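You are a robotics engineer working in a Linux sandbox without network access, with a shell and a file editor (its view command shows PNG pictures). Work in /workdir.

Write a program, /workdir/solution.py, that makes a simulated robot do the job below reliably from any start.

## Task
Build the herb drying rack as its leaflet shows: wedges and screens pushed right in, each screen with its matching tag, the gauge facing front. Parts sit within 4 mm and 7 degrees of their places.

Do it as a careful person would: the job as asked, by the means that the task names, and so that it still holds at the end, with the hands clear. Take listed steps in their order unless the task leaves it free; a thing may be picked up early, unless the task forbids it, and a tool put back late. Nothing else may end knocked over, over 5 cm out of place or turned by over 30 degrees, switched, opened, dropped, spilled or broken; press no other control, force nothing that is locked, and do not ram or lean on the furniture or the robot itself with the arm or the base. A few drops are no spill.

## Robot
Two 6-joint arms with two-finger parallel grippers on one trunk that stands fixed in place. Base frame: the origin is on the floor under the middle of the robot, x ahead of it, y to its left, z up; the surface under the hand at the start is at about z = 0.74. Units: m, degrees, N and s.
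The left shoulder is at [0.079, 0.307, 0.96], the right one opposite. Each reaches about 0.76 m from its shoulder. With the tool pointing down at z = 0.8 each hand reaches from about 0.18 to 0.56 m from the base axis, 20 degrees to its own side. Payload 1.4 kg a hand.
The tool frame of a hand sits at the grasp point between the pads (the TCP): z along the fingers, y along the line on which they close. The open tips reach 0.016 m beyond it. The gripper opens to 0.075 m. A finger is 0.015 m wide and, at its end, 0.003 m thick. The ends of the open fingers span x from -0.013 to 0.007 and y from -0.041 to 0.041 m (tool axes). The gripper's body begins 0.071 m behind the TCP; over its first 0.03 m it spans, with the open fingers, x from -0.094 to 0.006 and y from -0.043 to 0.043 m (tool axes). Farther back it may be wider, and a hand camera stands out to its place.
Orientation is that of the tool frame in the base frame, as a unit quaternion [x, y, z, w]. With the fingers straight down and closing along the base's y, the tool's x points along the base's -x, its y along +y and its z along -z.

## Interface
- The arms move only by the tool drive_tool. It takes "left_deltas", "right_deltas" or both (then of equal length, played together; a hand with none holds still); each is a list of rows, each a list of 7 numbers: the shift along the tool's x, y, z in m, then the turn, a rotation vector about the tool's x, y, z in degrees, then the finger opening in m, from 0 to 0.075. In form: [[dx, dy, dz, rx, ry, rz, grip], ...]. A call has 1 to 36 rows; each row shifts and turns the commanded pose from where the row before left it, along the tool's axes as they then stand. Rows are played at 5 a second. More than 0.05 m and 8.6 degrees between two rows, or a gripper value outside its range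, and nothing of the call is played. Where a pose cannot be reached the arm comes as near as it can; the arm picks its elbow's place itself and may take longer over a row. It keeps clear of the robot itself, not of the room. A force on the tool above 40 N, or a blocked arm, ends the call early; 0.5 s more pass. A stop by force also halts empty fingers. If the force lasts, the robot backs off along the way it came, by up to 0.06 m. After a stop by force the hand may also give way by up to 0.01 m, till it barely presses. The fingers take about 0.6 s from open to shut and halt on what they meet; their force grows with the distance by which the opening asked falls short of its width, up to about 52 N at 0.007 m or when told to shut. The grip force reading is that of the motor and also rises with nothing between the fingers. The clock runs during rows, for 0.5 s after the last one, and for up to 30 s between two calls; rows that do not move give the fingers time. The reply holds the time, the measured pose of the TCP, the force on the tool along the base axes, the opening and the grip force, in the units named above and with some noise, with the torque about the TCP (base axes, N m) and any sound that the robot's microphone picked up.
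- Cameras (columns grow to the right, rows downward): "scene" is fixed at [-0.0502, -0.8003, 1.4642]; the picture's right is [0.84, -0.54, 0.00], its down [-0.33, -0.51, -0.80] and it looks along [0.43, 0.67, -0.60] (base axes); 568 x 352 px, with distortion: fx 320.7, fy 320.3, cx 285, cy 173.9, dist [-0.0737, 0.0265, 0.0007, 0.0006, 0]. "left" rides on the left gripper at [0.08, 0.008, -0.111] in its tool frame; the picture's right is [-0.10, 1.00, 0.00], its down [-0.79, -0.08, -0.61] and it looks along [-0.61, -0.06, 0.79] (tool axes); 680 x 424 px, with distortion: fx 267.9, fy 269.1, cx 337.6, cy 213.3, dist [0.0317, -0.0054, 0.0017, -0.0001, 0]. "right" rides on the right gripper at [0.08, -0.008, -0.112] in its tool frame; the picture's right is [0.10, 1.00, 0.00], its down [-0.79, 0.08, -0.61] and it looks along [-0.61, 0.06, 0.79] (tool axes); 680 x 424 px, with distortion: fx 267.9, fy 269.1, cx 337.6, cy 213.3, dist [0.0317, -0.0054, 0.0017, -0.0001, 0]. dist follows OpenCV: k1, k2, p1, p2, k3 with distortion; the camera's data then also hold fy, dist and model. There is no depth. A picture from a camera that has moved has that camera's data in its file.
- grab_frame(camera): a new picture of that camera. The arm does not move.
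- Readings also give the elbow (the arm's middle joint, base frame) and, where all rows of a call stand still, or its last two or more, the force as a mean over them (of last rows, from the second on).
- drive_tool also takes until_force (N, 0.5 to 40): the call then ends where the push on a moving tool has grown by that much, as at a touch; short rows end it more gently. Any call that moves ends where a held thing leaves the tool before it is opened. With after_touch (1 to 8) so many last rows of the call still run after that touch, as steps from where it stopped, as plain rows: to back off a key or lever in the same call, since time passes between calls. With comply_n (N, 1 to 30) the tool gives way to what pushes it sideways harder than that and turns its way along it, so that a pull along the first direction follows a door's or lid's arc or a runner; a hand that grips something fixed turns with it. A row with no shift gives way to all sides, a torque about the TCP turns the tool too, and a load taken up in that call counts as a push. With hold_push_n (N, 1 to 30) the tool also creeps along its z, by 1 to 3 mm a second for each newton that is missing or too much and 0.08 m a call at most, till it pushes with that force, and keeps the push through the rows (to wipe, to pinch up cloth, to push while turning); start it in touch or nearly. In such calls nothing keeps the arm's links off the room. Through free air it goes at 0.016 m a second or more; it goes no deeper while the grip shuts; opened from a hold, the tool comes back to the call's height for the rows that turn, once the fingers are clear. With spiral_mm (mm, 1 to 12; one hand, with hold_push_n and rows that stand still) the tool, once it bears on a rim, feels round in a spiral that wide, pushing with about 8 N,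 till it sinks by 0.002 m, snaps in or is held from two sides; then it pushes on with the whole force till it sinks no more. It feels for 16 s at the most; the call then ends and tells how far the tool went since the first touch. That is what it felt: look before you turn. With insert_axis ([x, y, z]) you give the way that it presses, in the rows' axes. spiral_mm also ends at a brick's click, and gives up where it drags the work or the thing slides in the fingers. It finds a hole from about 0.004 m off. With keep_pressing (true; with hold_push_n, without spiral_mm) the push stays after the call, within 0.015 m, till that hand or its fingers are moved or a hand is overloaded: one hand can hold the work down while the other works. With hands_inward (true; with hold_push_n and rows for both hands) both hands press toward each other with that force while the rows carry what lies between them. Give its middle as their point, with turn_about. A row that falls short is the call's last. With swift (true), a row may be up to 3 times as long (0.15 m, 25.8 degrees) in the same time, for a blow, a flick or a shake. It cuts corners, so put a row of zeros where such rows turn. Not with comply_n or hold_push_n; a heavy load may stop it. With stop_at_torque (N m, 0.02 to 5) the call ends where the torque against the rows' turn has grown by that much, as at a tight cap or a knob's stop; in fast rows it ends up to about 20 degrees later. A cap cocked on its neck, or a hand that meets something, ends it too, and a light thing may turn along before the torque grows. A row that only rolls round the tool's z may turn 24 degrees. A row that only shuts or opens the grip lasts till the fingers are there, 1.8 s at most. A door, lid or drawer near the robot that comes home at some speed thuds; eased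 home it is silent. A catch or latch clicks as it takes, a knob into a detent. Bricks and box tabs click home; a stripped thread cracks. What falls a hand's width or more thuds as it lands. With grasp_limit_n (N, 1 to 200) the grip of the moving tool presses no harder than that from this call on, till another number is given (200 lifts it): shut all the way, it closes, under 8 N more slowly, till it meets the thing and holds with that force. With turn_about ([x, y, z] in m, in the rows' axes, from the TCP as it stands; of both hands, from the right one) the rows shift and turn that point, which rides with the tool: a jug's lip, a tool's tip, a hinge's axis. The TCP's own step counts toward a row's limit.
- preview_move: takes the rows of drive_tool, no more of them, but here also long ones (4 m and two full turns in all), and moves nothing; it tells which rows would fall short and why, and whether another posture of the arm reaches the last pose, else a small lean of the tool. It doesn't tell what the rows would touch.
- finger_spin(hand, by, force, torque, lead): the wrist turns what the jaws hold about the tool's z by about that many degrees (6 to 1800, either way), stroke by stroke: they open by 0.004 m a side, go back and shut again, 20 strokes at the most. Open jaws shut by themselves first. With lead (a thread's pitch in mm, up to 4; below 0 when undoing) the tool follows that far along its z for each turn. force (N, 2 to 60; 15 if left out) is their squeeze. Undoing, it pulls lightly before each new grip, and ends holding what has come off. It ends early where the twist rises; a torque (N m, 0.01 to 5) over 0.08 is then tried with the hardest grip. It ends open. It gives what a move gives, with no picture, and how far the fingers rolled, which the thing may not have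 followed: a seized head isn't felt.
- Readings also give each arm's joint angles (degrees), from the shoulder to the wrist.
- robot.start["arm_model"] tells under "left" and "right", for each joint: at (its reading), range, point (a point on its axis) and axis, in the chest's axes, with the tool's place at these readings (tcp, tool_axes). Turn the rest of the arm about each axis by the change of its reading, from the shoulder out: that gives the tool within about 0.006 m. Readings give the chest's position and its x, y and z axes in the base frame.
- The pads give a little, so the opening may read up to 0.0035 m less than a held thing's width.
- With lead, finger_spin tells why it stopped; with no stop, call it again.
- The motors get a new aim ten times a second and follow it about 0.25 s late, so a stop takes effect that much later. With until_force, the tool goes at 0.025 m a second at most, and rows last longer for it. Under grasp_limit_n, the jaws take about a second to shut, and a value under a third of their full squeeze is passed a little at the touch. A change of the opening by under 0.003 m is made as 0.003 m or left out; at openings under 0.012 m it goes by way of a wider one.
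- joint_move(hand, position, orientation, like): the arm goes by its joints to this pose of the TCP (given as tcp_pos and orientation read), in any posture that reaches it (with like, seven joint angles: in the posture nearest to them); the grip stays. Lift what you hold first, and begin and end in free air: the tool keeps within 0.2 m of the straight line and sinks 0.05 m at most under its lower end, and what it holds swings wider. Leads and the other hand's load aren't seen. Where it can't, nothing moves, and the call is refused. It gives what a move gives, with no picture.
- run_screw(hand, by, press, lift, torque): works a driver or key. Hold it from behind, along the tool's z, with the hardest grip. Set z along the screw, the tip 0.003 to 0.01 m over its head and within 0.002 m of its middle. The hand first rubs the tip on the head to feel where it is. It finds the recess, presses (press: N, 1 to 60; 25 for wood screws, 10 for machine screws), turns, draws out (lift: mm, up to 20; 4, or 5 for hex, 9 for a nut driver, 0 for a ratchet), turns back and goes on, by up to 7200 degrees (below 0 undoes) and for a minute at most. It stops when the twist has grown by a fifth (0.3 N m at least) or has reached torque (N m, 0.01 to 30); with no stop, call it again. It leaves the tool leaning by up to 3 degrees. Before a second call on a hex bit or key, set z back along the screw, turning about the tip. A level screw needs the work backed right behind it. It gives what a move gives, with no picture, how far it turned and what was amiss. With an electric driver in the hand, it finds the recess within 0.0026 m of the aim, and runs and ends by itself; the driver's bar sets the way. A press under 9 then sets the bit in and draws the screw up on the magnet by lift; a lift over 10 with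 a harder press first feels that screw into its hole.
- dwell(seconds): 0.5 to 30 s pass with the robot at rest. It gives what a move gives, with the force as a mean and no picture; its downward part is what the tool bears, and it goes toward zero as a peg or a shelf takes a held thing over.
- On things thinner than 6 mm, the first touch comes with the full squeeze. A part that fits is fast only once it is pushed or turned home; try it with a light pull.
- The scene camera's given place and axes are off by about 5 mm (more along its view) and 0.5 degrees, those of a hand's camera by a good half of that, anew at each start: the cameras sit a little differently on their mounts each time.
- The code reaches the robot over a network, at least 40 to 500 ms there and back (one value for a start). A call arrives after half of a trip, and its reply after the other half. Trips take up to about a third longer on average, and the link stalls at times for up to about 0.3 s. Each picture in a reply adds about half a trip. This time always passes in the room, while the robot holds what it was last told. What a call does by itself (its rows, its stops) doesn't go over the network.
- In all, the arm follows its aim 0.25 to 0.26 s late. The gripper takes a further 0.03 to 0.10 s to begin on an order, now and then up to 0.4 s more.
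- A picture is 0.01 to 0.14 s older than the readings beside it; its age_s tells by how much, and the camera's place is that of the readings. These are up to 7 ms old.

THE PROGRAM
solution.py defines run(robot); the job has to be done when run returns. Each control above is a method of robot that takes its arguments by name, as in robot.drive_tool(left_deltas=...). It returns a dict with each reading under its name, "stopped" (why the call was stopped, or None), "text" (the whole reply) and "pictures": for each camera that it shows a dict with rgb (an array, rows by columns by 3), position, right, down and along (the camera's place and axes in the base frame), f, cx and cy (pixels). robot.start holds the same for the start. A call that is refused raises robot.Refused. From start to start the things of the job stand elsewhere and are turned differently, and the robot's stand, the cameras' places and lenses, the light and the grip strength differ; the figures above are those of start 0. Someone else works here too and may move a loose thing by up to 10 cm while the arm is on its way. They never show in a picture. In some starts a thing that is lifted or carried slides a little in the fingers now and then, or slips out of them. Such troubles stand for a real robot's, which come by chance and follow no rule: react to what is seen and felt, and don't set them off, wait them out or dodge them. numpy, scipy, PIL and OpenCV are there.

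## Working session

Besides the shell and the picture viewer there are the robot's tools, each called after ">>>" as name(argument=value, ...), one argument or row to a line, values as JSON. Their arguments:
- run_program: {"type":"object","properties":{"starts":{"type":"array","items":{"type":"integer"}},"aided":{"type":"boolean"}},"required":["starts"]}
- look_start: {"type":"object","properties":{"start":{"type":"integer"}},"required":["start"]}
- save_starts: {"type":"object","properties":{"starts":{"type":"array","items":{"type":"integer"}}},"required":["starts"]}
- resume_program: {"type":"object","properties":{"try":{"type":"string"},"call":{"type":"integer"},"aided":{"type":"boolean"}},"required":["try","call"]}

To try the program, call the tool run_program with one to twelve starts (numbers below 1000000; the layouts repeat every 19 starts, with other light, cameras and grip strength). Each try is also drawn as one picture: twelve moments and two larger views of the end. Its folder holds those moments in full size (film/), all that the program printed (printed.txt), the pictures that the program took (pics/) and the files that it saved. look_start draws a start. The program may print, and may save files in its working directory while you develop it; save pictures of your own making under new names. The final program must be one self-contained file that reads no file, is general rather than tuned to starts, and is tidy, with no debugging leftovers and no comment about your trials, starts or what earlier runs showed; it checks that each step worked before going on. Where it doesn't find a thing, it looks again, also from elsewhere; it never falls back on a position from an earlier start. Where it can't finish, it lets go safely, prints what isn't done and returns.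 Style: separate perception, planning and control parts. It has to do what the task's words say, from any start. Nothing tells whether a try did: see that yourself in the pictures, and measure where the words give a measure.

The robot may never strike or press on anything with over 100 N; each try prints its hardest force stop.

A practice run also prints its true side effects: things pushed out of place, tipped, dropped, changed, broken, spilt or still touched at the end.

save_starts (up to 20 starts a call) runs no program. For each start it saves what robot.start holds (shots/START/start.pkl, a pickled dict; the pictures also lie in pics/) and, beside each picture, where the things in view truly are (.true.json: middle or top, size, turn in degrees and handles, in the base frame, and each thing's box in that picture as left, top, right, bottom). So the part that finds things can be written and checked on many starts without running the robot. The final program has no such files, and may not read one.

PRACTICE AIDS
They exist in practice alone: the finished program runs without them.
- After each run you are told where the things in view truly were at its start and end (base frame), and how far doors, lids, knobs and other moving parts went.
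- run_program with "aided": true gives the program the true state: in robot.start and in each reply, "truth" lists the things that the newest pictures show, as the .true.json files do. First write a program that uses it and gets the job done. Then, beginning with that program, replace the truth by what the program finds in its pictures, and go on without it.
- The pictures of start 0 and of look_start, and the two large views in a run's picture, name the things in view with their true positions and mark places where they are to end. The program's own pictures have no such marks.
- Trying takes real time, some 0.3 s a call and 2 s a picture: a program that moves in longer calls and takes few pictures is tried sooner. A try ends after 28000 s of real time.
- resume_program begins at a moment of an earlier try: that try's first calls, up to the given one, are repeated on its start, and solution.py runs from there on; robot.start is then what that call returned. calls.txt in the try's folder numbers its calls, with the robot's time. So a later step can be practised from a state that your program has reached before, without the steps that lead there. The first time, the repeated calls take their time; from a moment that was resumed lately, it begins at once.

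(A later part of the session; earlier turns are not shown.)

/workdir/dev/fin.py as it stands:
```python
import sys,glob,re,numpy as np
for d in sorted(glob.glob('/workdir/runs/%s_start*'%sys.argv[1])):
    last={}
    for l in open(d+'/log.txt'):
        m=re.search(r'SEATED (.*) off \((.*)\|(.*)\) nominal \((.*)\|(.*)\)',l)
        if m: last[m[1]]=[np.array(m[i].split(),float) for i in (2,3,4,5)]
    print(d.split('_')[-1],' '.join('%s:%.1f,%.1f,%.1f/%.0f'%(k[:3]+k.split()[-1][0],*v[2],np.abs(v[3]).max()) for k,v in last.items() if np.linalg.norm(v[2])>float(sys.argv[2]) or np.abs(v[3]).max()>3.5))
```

```bash
cd /workdir; ls; python3 dev/fin.py 049 1.9 | head -60
```

```text
build.py
db
dev
lb
lg
pics
runs
shots
solution.py
src
start0
tab.py
tab.txt
v
start115 lefw:-2.6,-1.2,0.8/3 nett:-1.7,0.7,1.1/3 lavs:-0.2,-1.9,0.2/1 lavt:-0.8,-2.5,0.7/1 chat:-0.2,-2.2,1.1/0
start116 rigw:-2.4,1.2,1.1/3 lefw:-1.4,-1.1,1.0/2 nets:-0.7,2.1,0.1/0 nett:-0.9,2.3,1.0/1 lavt:0.1,2.0,1.2/0 chat:0.4,2.3,0.8/0
start118 rigw:-1.5,1.1,0.4/2 lefw:-2.4,-1.5,0.7/3
start119 rigw:-3.6,1.4,0.7/1 lefw:-2.3,-0.4,0.8/2 nets:-0.1,1.9,0.2/0 chat:0.2,1.7,0.9/0
start121 rigw:-3.2,1.3,0.2/2 lefw:-1.2,-1.4,0.7/2 chat:-0.2,-1.8,1.0/1
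start125 
start126 rigw:-2.3,1.2,1.0/2 calt:-0.9,-2.0,1.2/1
start128 rigw:-1.8,1.6,0.6/3 chas:-0.7,2.0,-0.1/0 chat:-0.4,2.3,0.4/1
start129 lefw:-2.2,-1.6,0.4/2 chat:0.2,2.1,0.8/1
start130 lefw:-1.8,0.0,0.9/2 cals:-0.7,1.8,0.3/0 calt:-0.4,2.1,0.6/0 chas:-0.8,2.0,0.2/0 chat:-0.7,2.3,1.2/0
start131 lefw:-2.4,-1.4,0.1/2 nett:-0.4,2.4,0.4/1 cals:-0.3,-1.9,0.0/0 calt:-0.4,-1.8,0.7/2
start132 rigw:-1.2,1.1,1.1/2
```

```bash
cd /workdir; cat build.py; cat db; wc -l src/*
```

```text
"""python3 build.py [dev files...] : concatenates src (and dev add-ons) into solution.py"""
import sys,glob
def build(extra=(),out='/workdir/solution.py'):
    s=''.join(open(f).read() for f in sorted(glob.glob('/workdir/src/*.py'))).rstrip()+'\n'
    for f in extra: s+='\n\n'+(open(f).read() if f.endswith('.py') else f+'\n')
    open(out,'w').write(s)
if __name__=='__main__':
    build(sys.argv[1:]); build((),'/workdir/dev/sol.py')
#!/bin/bash
# dev build: db [checkpoint] [extra settings]
cd /workdir; ck=None; [ -n "$1" ] && [ "$1" != - ] && ck="'$(ls /workdir/runs/$1)'"
python3 build.py dev/hooks.py dev/traces.py dev/run_steps.py "CK=$ck;STEPS=14;${2:-pass}" && tail -1 solution.py && (cd /tmp && python3 -c "import runpy;runpy.run_path('/workdir/solution.py');print('imports')")
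    28 src/00_head.py
   142 src/10_geometry.py
   268 src/20_shapes.py
   127 src/25_parts.py
   179 src/30_arm.py
   181 src/40_estimate.py
   270 src/42_picture.py
   415 src/44_world.py
   149 src/46_find.py
   233 src/50_space.py
   474 src/52_grips.py
    79 src/54_views.py
   219 src/60_control.py
   160 src/70_scout.py
   248 src/74_handle.py
   216 src/78_build.py
  3388 total
```

```bash
cd /workdir; ./lb 049_start128 | cut -c1-170 | tail -120
```

```text
c44 ==== STEP right frame
c44 plan side frame l8 c0.14 (80 337 199|0 -50 -0) > (66 -72 203|-0 -50 0)
c44 plan side frame l30 c1.37 (88 386 217|91 -70 -1) > (75 -65 221|-90 -70 0)
c78 SEATED right frame off (0.4 -0.2 0.2|0.4 -0.2 0.1)
c78 ==== STEP left frame
c78 plan side frame l8 c0.14 (79 393 199|-0 -50 -0) > (65 73 203|0 -50 -0)
c111 stir err [-1.1 -0.1 0.6] rem 15.7/18 side [-1. 1. 0. -1. 1.2 -0. ]
c112 stir err [-0.8 0. 0.5] rem 15.6/18 side [-1.6 -1.2 -0.2 -1.6 -0.8 0. ]
c128 stir err [ 0.8 0.6 -1.7] rem 13.5/18 side [-1.4 -0. -0.5 -1.4 0.1 0. ]
c136 SEATED left frame off (0.4 0.4 0.3|0.1 -0.1 -0.0)
c136 ==== STEP top bar
c136 plan top bar r48 c1.94 (-45 -429 22|-83 29 0) > (-92 13 22|143 30 0)
c169 plan top bar l48 c0.60 (-96 16 18|-36 -50 0) > (75 9 222|-89 -50 -0)
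c186 STOPPED stopped in row 11 (left hand): the held thing left the tool; the commanded pose is now the measured one
c186 TEXT stopped in row 11 (left hand): the held thing left the tool; the commanded pose is now the measured one
c186 !!  left arm was stopped: stopped in row 11 (left hand): the held thing left the tool; the commanded pose is now the measured one
c195 SEATED right frame off (0.4 0.0 0.1|0.1 -0.3 -0.2)
c197 SEATED left frame off (0.3 -0.0 -0.0|-0.1 0.1 0.2)
c197 search top bar
c203 plan top bar r48 c2.49 (-102 -29 23|-41 0 -0) > (-17 -141 206|130 -54 -72)
c233 ERR top b [ 0.3 0.5 -0.5] tilt 1/180
c236 ERR top b [-0.6 0.9 -0.3] tilt 1/180
c255 SEATED top bar off (0.5 0.2 -0.3|0.2 0.0 0.3)
c255 ==== STEP right wedge
c255 plan wedge r14 c2.13 (15 -426 23|26 -9 -0) > (-71 -25 23|-12 -10 -0)
c255 plan wedge r13 c0.76 (63 -308 24|5 -50 -0) > (67 -42 245|0 -50 0) short 19
c291 SEATED right wedge off (-19.1 0.0 0.8|1.2 -1.1 1.4)
c291 plan squeeze wedge l48 c0.90 (63 -56 244|-0 -40 0) > (63 -65 244|-0 -40 -0)
c332 SEATED right wedge off (-1.9 0.6 0.7|0.5 3.2 3.9)
c332 ==== STEP left wedge
c332 plan wedge r14 c2.08 (14 -426 24|26 -29 -0) > (-51 38 23|80 -30 0)
c359 plan wedge l13 c0.70 (-56 45 23|-10 -25 0) > (69 42 244|-0 -25 0) short 19
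c381 path right 5s ok
c396 SEATED left wedge off (-20.2 -0.3 0.6|-0.0 -0.9 0.5)
c396 plan squeeze wedge l48 c0.86 (67 56 246|-0 -25 -0) > (69 65 245|-0 -25 -0)
c436 SEATED left wedge off (-14.3 -1.0 1.0|2.7 5.0 -2.3)
c436 plan push wedge l13 c0.43 (69 48 246|5 -27 -5) > (69 47 244|-0 -25 -0) short 13
c453 SEATED left wedge off (-16.1 -1.0 0.6|-0.7 1.1 1.1)
c453 plan squeeze wedge l48 c0.55 (68 58 246|-0 -25 -0) > (70 65 245|-0 -25 -0)
c493 SEATED left wedge off (-0.8 -0.4 0.4|0.5 1.7 -1.2)
c493 ==== STEP nettle screen
c493 plan nettle screen r14 c0.88 (-133 -205 21|0 -25 0) > (3 0 69|-0 -25 -0)
c524 SEATED nettle screen off (-1.0 0.0 -0.1|-0.0 0.0 -0.1)
c524 ==== STEP nettle tag
c524 plan nettle tag l4 c3.66 (-115 330 36|-89 20 -0) > (-43 -17 31|-98 20 0)
c545 ERR nettl [14.9 -3.4 11.8] tilt 0/90
c545 search nettle tag
c555 plan nettle tag r36 c11.78 (-68 -10 17|-7 -4 -0) > (-126 -176 346|123 7 -74)
c560 ERR nettl [-31.3 -57.8 -0.2] tilt 90/90
c560 !!  nettle tag isn't where it was
c565 SEATED nettle screen off (-0.9 -0.2 0.1|-0.1 -0.0 -0.1)
c565 search nettle tag
c573 plan nettle tag None
c582 !! Setback no way was found to handle the nettle tag
c588 search nettle tag
c596 plan nettle tag None
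c607 !! Setback no way was found to handle the nettle tag
c613 search nettle tag
c621 plan nettle tag None
c630 !! Setback no way was found to handle the nettle tag
c636 search nettle tag
c644 plan nettle tag None
c653 !! Setback no way was found to handle the nettle tag
c659 search nettle tag
c667 plan nettle tag l36 c10.72 (-75 25 17|0 -4 0) > (-116 -86 17|-67 -4 0)
c687 plan nettle tag r12 c8.33 (-111 -102 17|-67 0 0) > (-127 -55 251|-18 39 34)
c733 SEATED nettle tag off (-0.3 -0.3 0.1|1.8 1.6 0.5)
c737 SEATED nettle screen off (-2.9 0.5 0.1|0.4 0.0 -0.0)
c737 plan push nettle screen l14 c0.19 (-0 0 56|0 -65 -0) > (1 0 56|0 -65 -0)
c756 SEATED nettle screen off (-1.0 -1.2 0.2|-0.2 -0.1 -0.2)
c756 ==== STEP calendula screen
c756 plan calendula screen l14 c0.59 (23 204 19|0 -45 0) > (0 -0 105|0 -45 -0)
c784 stir err [-1.1 -0.7 1. ] rem 1.4/101 side [ 0.5 -0.2 0.7 0. -0.2 0.2]
c791 SEATED calendula screen off (-1.1 -1.6 0.2|0.1 -0.2 -0.3)
c791 ==== STEP calendula tag
c791 plan calendula tag l4 c0.94 (-115 396 36|-89 5 -0) > (6 42 122|-89 4 5)
c826 SEATED calendula tag off (0.8 0.3 1.0|0.3 -2.2 0.5)
c826 ==== STEP lavender screen
c826 plan lavender screen l14 c1.03 (-138 204 20|0 -20 0) > (-26 -0 144|0 -19 0) short 25
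c834 TEXT left hand out of reach, approached as far as the arm can: row 4 (row 4: the arm would meet the robot's body; short by 0.004 m and 0.0 degree
c834 settle FAILED err [0. 0. 0.] 
c835 !!  left arm was stopped: out of reach
c841 SEATED right frame off (0.8 0.1 0.4|0.1 -0.1 -0.1)
c843 SEATED left frame off (-0.6 0.2 0.2|0.0 0.0 -0.1)
c843 plan lavender screen l14 c1.38 (-133 204 22|0 -19 -0) > (-21 -0 146|0 -20 -0) short 25
c880 SEATED lavender screen off (-19.8 -0.5 -0.1|0.5 0.2 0.0)
c880 plan push lavender screen l14 c0.18 (-17 -0 131|0 -74 -0) > (2 0 130|0 -75 -0)
c900 SEATED lavender screen off (-0.8 -2.0 0.1|-0.0 -0.1 0.0)
c900 ==== STEP lavender tag
c900 plan lavender tag l4 c0.55 (-45 336 36|-90 -5 -0) > (9 44 160|-89 -5 0)
c936 SEATED lavender tag off (-0.1 0.4 0.5|-1.0 -0.6 -0.0)
c936 ==== STEP chamomile screen
c936 plan chamomile screen r14 c0.77 (24 -204 18|0 -35 -0) > (1 -0 180|0 -35 -0)
c974 SEATED chamomile screen off (-1.0 1.9 -0.0|0.1 0.0 -0.0)
c974 ==== STEP chamomile tag
c974 plan chamomile tag l4 c0.78 (-44 397 36|89 14 0) > (10 47 198|90 15 -0)
c1010 SEATED chamomile tag off (0.3 0.1 1.1|0.5 -1.8 -0.2)
c1010 ==== STEP gauge
c1010 plan gauge r44 c0.33 (73 -395 46|0 -58 0) > (69 -0 247|-0 -59 0)
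c1034 stir err [0.4 2.4 2.2] rem 12.4/13 side [ 0.7 2.7 -0.1 0.7 2.7 -0. ]
c1035 stir err [1.4 3.3 2.4] rem 12.6/13 side [ 1.5 3.8 -0.1 1.6 3.8 -0. ]
c1054 SEATED gauge off (-0.1 -0.2 -0.0|-0.5 -0.1 0.0)
c1054 ==== ROUND True
c1056 SEATED right frame off (0.8 -0.1 -0.2|0.1 -0.0 0.2)
c1058 SEATED left frame off (-1.0 -0.0 -0.1|0.1 0.1 -0.1)
c1060 SEATED top bar off (0.2 -0.2 0.0|0.1 0.1 0.0)
c1062 SEATED right wedge off (-2.1 0.8 0.7|-0.2 1.6 3.1)
c1064 SEATED left wedge off (-1.3 -0.5 0.4|0.9 1.4 -1.4)
c1067 SEATED nettle screen off (-1.2 -1.2 -0.0|0.3 -0.1 0.2)
c1069 SEATED nettle tag off (-0.2 0.4 0.5|1.4 1.3 0.4)
c1071 SEATED calendula screen off (-1.5 -0.5 0.1|-0.3 -0.2 -0.0)
c1073 SEATED calendula tag off (0.5 0.5 0.8|0.4 -0.9 0.1)
c1075 SEATED lavender screen off (-1.2 -1.9 0.1|0.3 -0.0 0.2)
c1077 SEATED lavender tag off (-0.0 0.8 0.3|-0.3 0.6 0.2)
c1079 SEATED chamomile screen off (-1.5 2.2 -0.1|-0.1 0.0 0.1)
c1081 SEATED chamomile tag off (0.2 0.2 0.5|1.0 -1.1 -0.0)
c1083 SEATED gauge off (-0.1 -0.3 0.2|0.2 0.3 0.1)
c1083 ==== ROUND True
c1085 ==== END [] True
c1085 {'plan_path': (195, 44), 'picture': (232, 15), 'fuse': (231, 231), 'find_board': (1, 3), 'ranked_views': (113, 68), 'scan': (8, 36), 'lying_plac
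```

```bash
cd /workdir; python3 build.py && python3 dev/lint.py; wc solution.py; grep -n -i -E "open\(|pickle|truth|debug|TODO|trial|start [0-9]|np\.save|imwrite|print\(" solution.py; (cd /tmp && python3 -c "import runpy;runpy.run_path('/workdir/solution.py');print('imports')"); cp solution.py dev/plain_v1.py
```

```text
unused ['run']
attrs {'equations', 'grab_frame', 'Refused', 'vertices', 'dwell', 'joint_move', 'drive_tool', 'stop', 'CELL', 'start'}
lines 3388 longest 142
  3388  20412 174158 solution.py
1191:        trials = (picks[0] + best[:, :1]) / 2 + rng.uniform(0.3, 1.1, picks.shape[1:3] + (1,)) * (picks[1] - picks[2])
1192:        groups = np.concatenate([best, trials], 1)
3342:                print(f"Setback: {setback}")
3388:    print("Not done, or not seen to be right: " + ", ".join(undone) if undone else "The rack is built.")
imports
```

```bash
cd /workdir; cat src/00_head.py src/78_build.py
```

```text
"""Builds the herb drying rack with a two-armed robot.

The file has these parts, each using only those before it:

  Geometry     poses, boxes and lines of sight
  Parts        the shapes of the kit, how each part can be held, and where it belongs
  Arms         kinematics, bulk and the ways in which a light arm differs from its readings
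  Perception   one estimate of the arms' errors and all poses, fitted to edges in the pictures
  Planning     clearances, paths, camera views, grips and regrips
  Control      moving the arms and fingers, and pushing
  Task         the steps of the leaflet, each checked before the next

All poses are kept in the frame of the work board: its origin is the middle of the board's top,
x points away from the robot, y to the robot's left and z up.
"""

import itertools
from collections import defaultdict
from contextlib import suppress
from dataclasses import dataclass, replace
from functools import cache, cached_property, partial

import cv2
import numpy as np
from scipy.spatial import ConvexHull
from scipy.spatial.transform import Rotation


# ==================================================================================================
# Task: the steps of the leaflet
# ==================================================================================================

MOST_MOVES = 30             # for one step, counting looks and moves that fail
MOST_RETRIES = 5            # without letting go of a part
MOST_ROUNDS = 4
MOST_VAIN_SEARCHES = 5
NEAR_ENOUGH, STRAIGHT_ENOUGH = 2.5 * MM, 5.2 * DEG
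LENIENCIES = (1, 1.15, 1.3)     # for a part that has not yet, once, or more often been put right


class Builder:
    """Goes through the steps, checks each, and deals with setbacks."""

    def __init__(self, rig):
        self.rig, self.world, self.scout = rig, rig.world, Scout(rig)
        self.handler = Handler(self.scout)
        self.attempts, self.retries, self.troubled = 0, 0, False

    def found_in_seat(self, part, seat):
        world, last_pose, lost_at, part.seat = self.world, part.pose, part.lost_at, seat
        short = misfit(world, part)[0]
        assume_seated(world, part, seat, short * (part.kind.slides and 0 < short < part.kind.depth), 5 * MM)
        part.known = True
        if not self.scout.inspect(part, 3):
            world.estimate.reset(part, None, last_pose, LYING_ASKEW)
            world.lose(part)
            part.lost_at = lost_at
        return part.known

    def locate(self, part, seat):
        """Finds a part that has gone missing.  If that was at its seat, or if it isn't elsewhere, it may be in its seat."""
        home = place_of(seat_pose(self.world, seat), part.shape.centre)
        at_seat = part.lost_at is not None and (seat.vain_searches or length(part.lost_at - home) < part.kind.depth + 2 * HOVER)
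        if not (at_seat and self.found_in_seat(part, seat)) and not self.scout.search(part):
            seat.vain_searches += 1
            raise Setback(f"the {part.name} was not found")

    def choose(self, seat):
        """The part to use for a seat and its next transfer, or None for the transfer."""
        loose = [part for part in self.world.parts if part.kind is seat.kind and part.seat is None]
        plans = [(part, plan_transfer(self.world, part, seat)) for part in loose]
        return min(plans, key=lambda plan: plan[1].cost if plan[1] else np.inf)

    def give_room(self, part):
        """Pushes a part that can't be taken where it lies a little way off, and has it looked for anew."""
        plan = plan_shove(self.world, part)
        try:
            if plan is not None:
                self.handler.shove(*plan)
        finally:
            self.world.lose(part)

    def attempt(self, seat, action, part, transfer):
        if transfer is None:
            if part.parent is None:
                self.give_room(part)
            raise Setback(f"no way was found to handle the {part.name}")
        self.attempts += 1
        try:
            action(part, transfer)
        except Setback:
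            seat.failed_grips += (transfer.grip,)
            for holder in seat.holders:
                holder.done = False
            raise

    def fault(self, part):
        """How badly a part is taken to sit, as a share of what is allowed.  Once the frames are joined,
        their leaning is judged, and put right, at the wedges.  A screen answers for where it holds its tag."""
        short, distance, angle = misfit(self.world, part)
        if part.kind.clamp:
            distance = max(distance, length(sway_at(self.world, part.seat)))
        elif part.kind.slides:
            distance = max(1.4 * abs(short), *(0.8 * stray(self.world, each) for each in [part, *self.world.held_by(part)]))
        elif self.world.held_by(part):
            distance = abs(short)
        return max(distance / NEAR_ENOUGH, angle / STRAIGHT_ENOUGH) / LENIENCIES[min(part.seat.corrections, 2)]

    def sits_right(self, part):
        """Looks at a part in its seat with an open mind about how far it is in, and from a second side if it seems a little off."""
        world = self.world
        world.doubt_seating(part, 2 * MM)
        if not self.scout.inspect(part):
            world.lose(part)
            raise Setback(f"the {part.name} isn't seen in its seat")
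        if 1 <= self.fault(part) < 2:
            self.scout.inspect(part, 1, [arm.camera.pose[:3, 3] for arm in world.arms])
        return self.fault(part) < 1

    def put_right(self, part):
        askew = misfit(self.world, part)[2] >= STRAIGHT_ENOUGH * LENIENCIES[1]
        transfer = plan_push(self.world, part) if askew or not part.kind.clamp else None
        if transfer is None and part.kind.clamp:
            self.attempt(part.seat, self.handler.squeeze_home, part, plan_squeeze(self.world, part))
        else:
            self.attempt(part.seat, self.handler.push_home, part, transfer)
        part.seat.corrections += 1

    def set_aside(self, part):
        station = plan_setting_aside(self.world, part)
        if station is None:
            raise Setback(f"there is no place for the {part.name}")
        self.handler.set_down(part, station)

    def go_on_with(self, part):
        """Makes a new attempt with a part that is still in the hand, if what is to hold it is still in place,
        there is a way to do so, and this hasn't been tried too often."""
        seat, transfer = next(seat for seat in self.world.seats if seat.kind is part.kind and seat.part is None), None
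        self.scout.find_in_hand(part)
        self.retries += 1
        if all(holder.part for holder in seat.holders) and self.retries <= MOST_RETRIES:
            for holder in seat.holders:
                holder.done = self.sits_right(holder.part)
            transfer = plan_transfer(self.world, part, seat)
        if transfer is None:
            self.set_aside(part)
        else:
            self.attempt(seat, self.handler.move, part, transfer)

    def next_move(self):
        """Does whatever comes next for a part that is held, or else for the first step that isn't done."""
        seat = next(seat for seat in self.world.seats if not seat.done)
        part, missing = seat.part, [part for part in self.world.parts if part.kind is seat.kind and not part.known]
        held = [part for part in self.world.parts if part.held]
        self.retries *= bool(held)
        if held:
            self.go_on_with(held[0])
        elif part is None and missing:
            self.locate(missing[0], seat)
        elif part is None:
            self.attempt(seat, self.handler.move, *self.choose(seat))
        elif self.sits_right(part):
            seat.done = True
            for holder in seat.holders:
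                holder.done = not holder.kind.slides or self.fault(holder.part) < 1
        else:
            self.put_right(part)

    def recover(self):
        """After a setback, finds out what the hands still hold, and opens those that hold nothing to go on with."""
        world, rig = self.world, self.rig
        rig.pause()
        for arm in world.arms:
            part = world.load_of(arm)
            if part is not None and part.seat is not None:
                assume_seated(world, part, part.seat, max(misfit(world, part)[0], 0.0), 2 * MM)
            elif part is not None and not self.handler.holds(arm, part.grip):
                world.lose(part)
            if world.load_of(arm) is None and rig.orders[arm].opening == 0:
                rig.relax(arm)
                rig.set_fingers(arm, arm.opening + SPARE_OPENING + 2 * MM)
        for arm in world.arms:
            if world.load_of(arm) is None:
                rig.park(arm)

    def persist(self, action, finished, most_moves=MOST_MOVES):
        """Repeats an action, whatever its setbacks, till something is finished; returns whether it is.
        A calculation that has no solution counts as a setback."""
        for _ in range(most_moves):
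            if finished():
                break
            try:
                if self.troubled:
                    self.recover()
                action()
                self.troubled = False
            except (Setback, ValueError) as setback:
                print(f"Setback: {setback}")
                self.troubled = True
        return finished()

    def go_through_steps(self):
        """Sees to the steps in their order, going back to any that comes into doubt; returns whether all are done."""
        seats = self.world.seats
        for seat in seats:
            seat.done = False
        for steps in (seats[:count + 1] for count in range(len(seats))):
            self.persist(self.next_move, lambda: all(seat.done for seat in steps)
                         or any(seat.vain_searches >= MOST_VAIN_SEARCHES for seat in steps))
            if not all(seat.done for seat in steps):
                return False
        return True

    def build(self):
        """Builds the rack, and then goes over it till a whole round finds nothing to put right."""
        if self.persist(self.scout.survey, lambda: not self.world.searching, 4):
            for _ in range(MOST_ROUNDS):
                attempts = self.attempts
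                if not self.go_through_steps() or self.attempts == attempts:
                    break

    def clear_hand(self, arm):
        part = self.world.load_of(arm)
        if part is not None:
            self.set_aside(part)
        self.rig.park(arm)

    def clear_hands(self):
        """Puts down what is still held, and raises the hands away from the work."""
        waiting = list(self.world.arms)

        def clear_next():
            waiting.reverse()
            self.clear_hand(waiting[-1])
            waiting.pop()

        return self.persist(clear_next, lambda: not waiting, 8)


def run(robot):
    builder = Builder(Rig(robot, World(robot.start)))
    builder.build()
    undone = [seat.name for seat in builder.world.seats if not seat.done] + ["clearing the hands"] * (not builder.clear_hands())
    print("Not done, or not seen to be right: " + ", ".join(undone) if undone else "The rack is built.")
```

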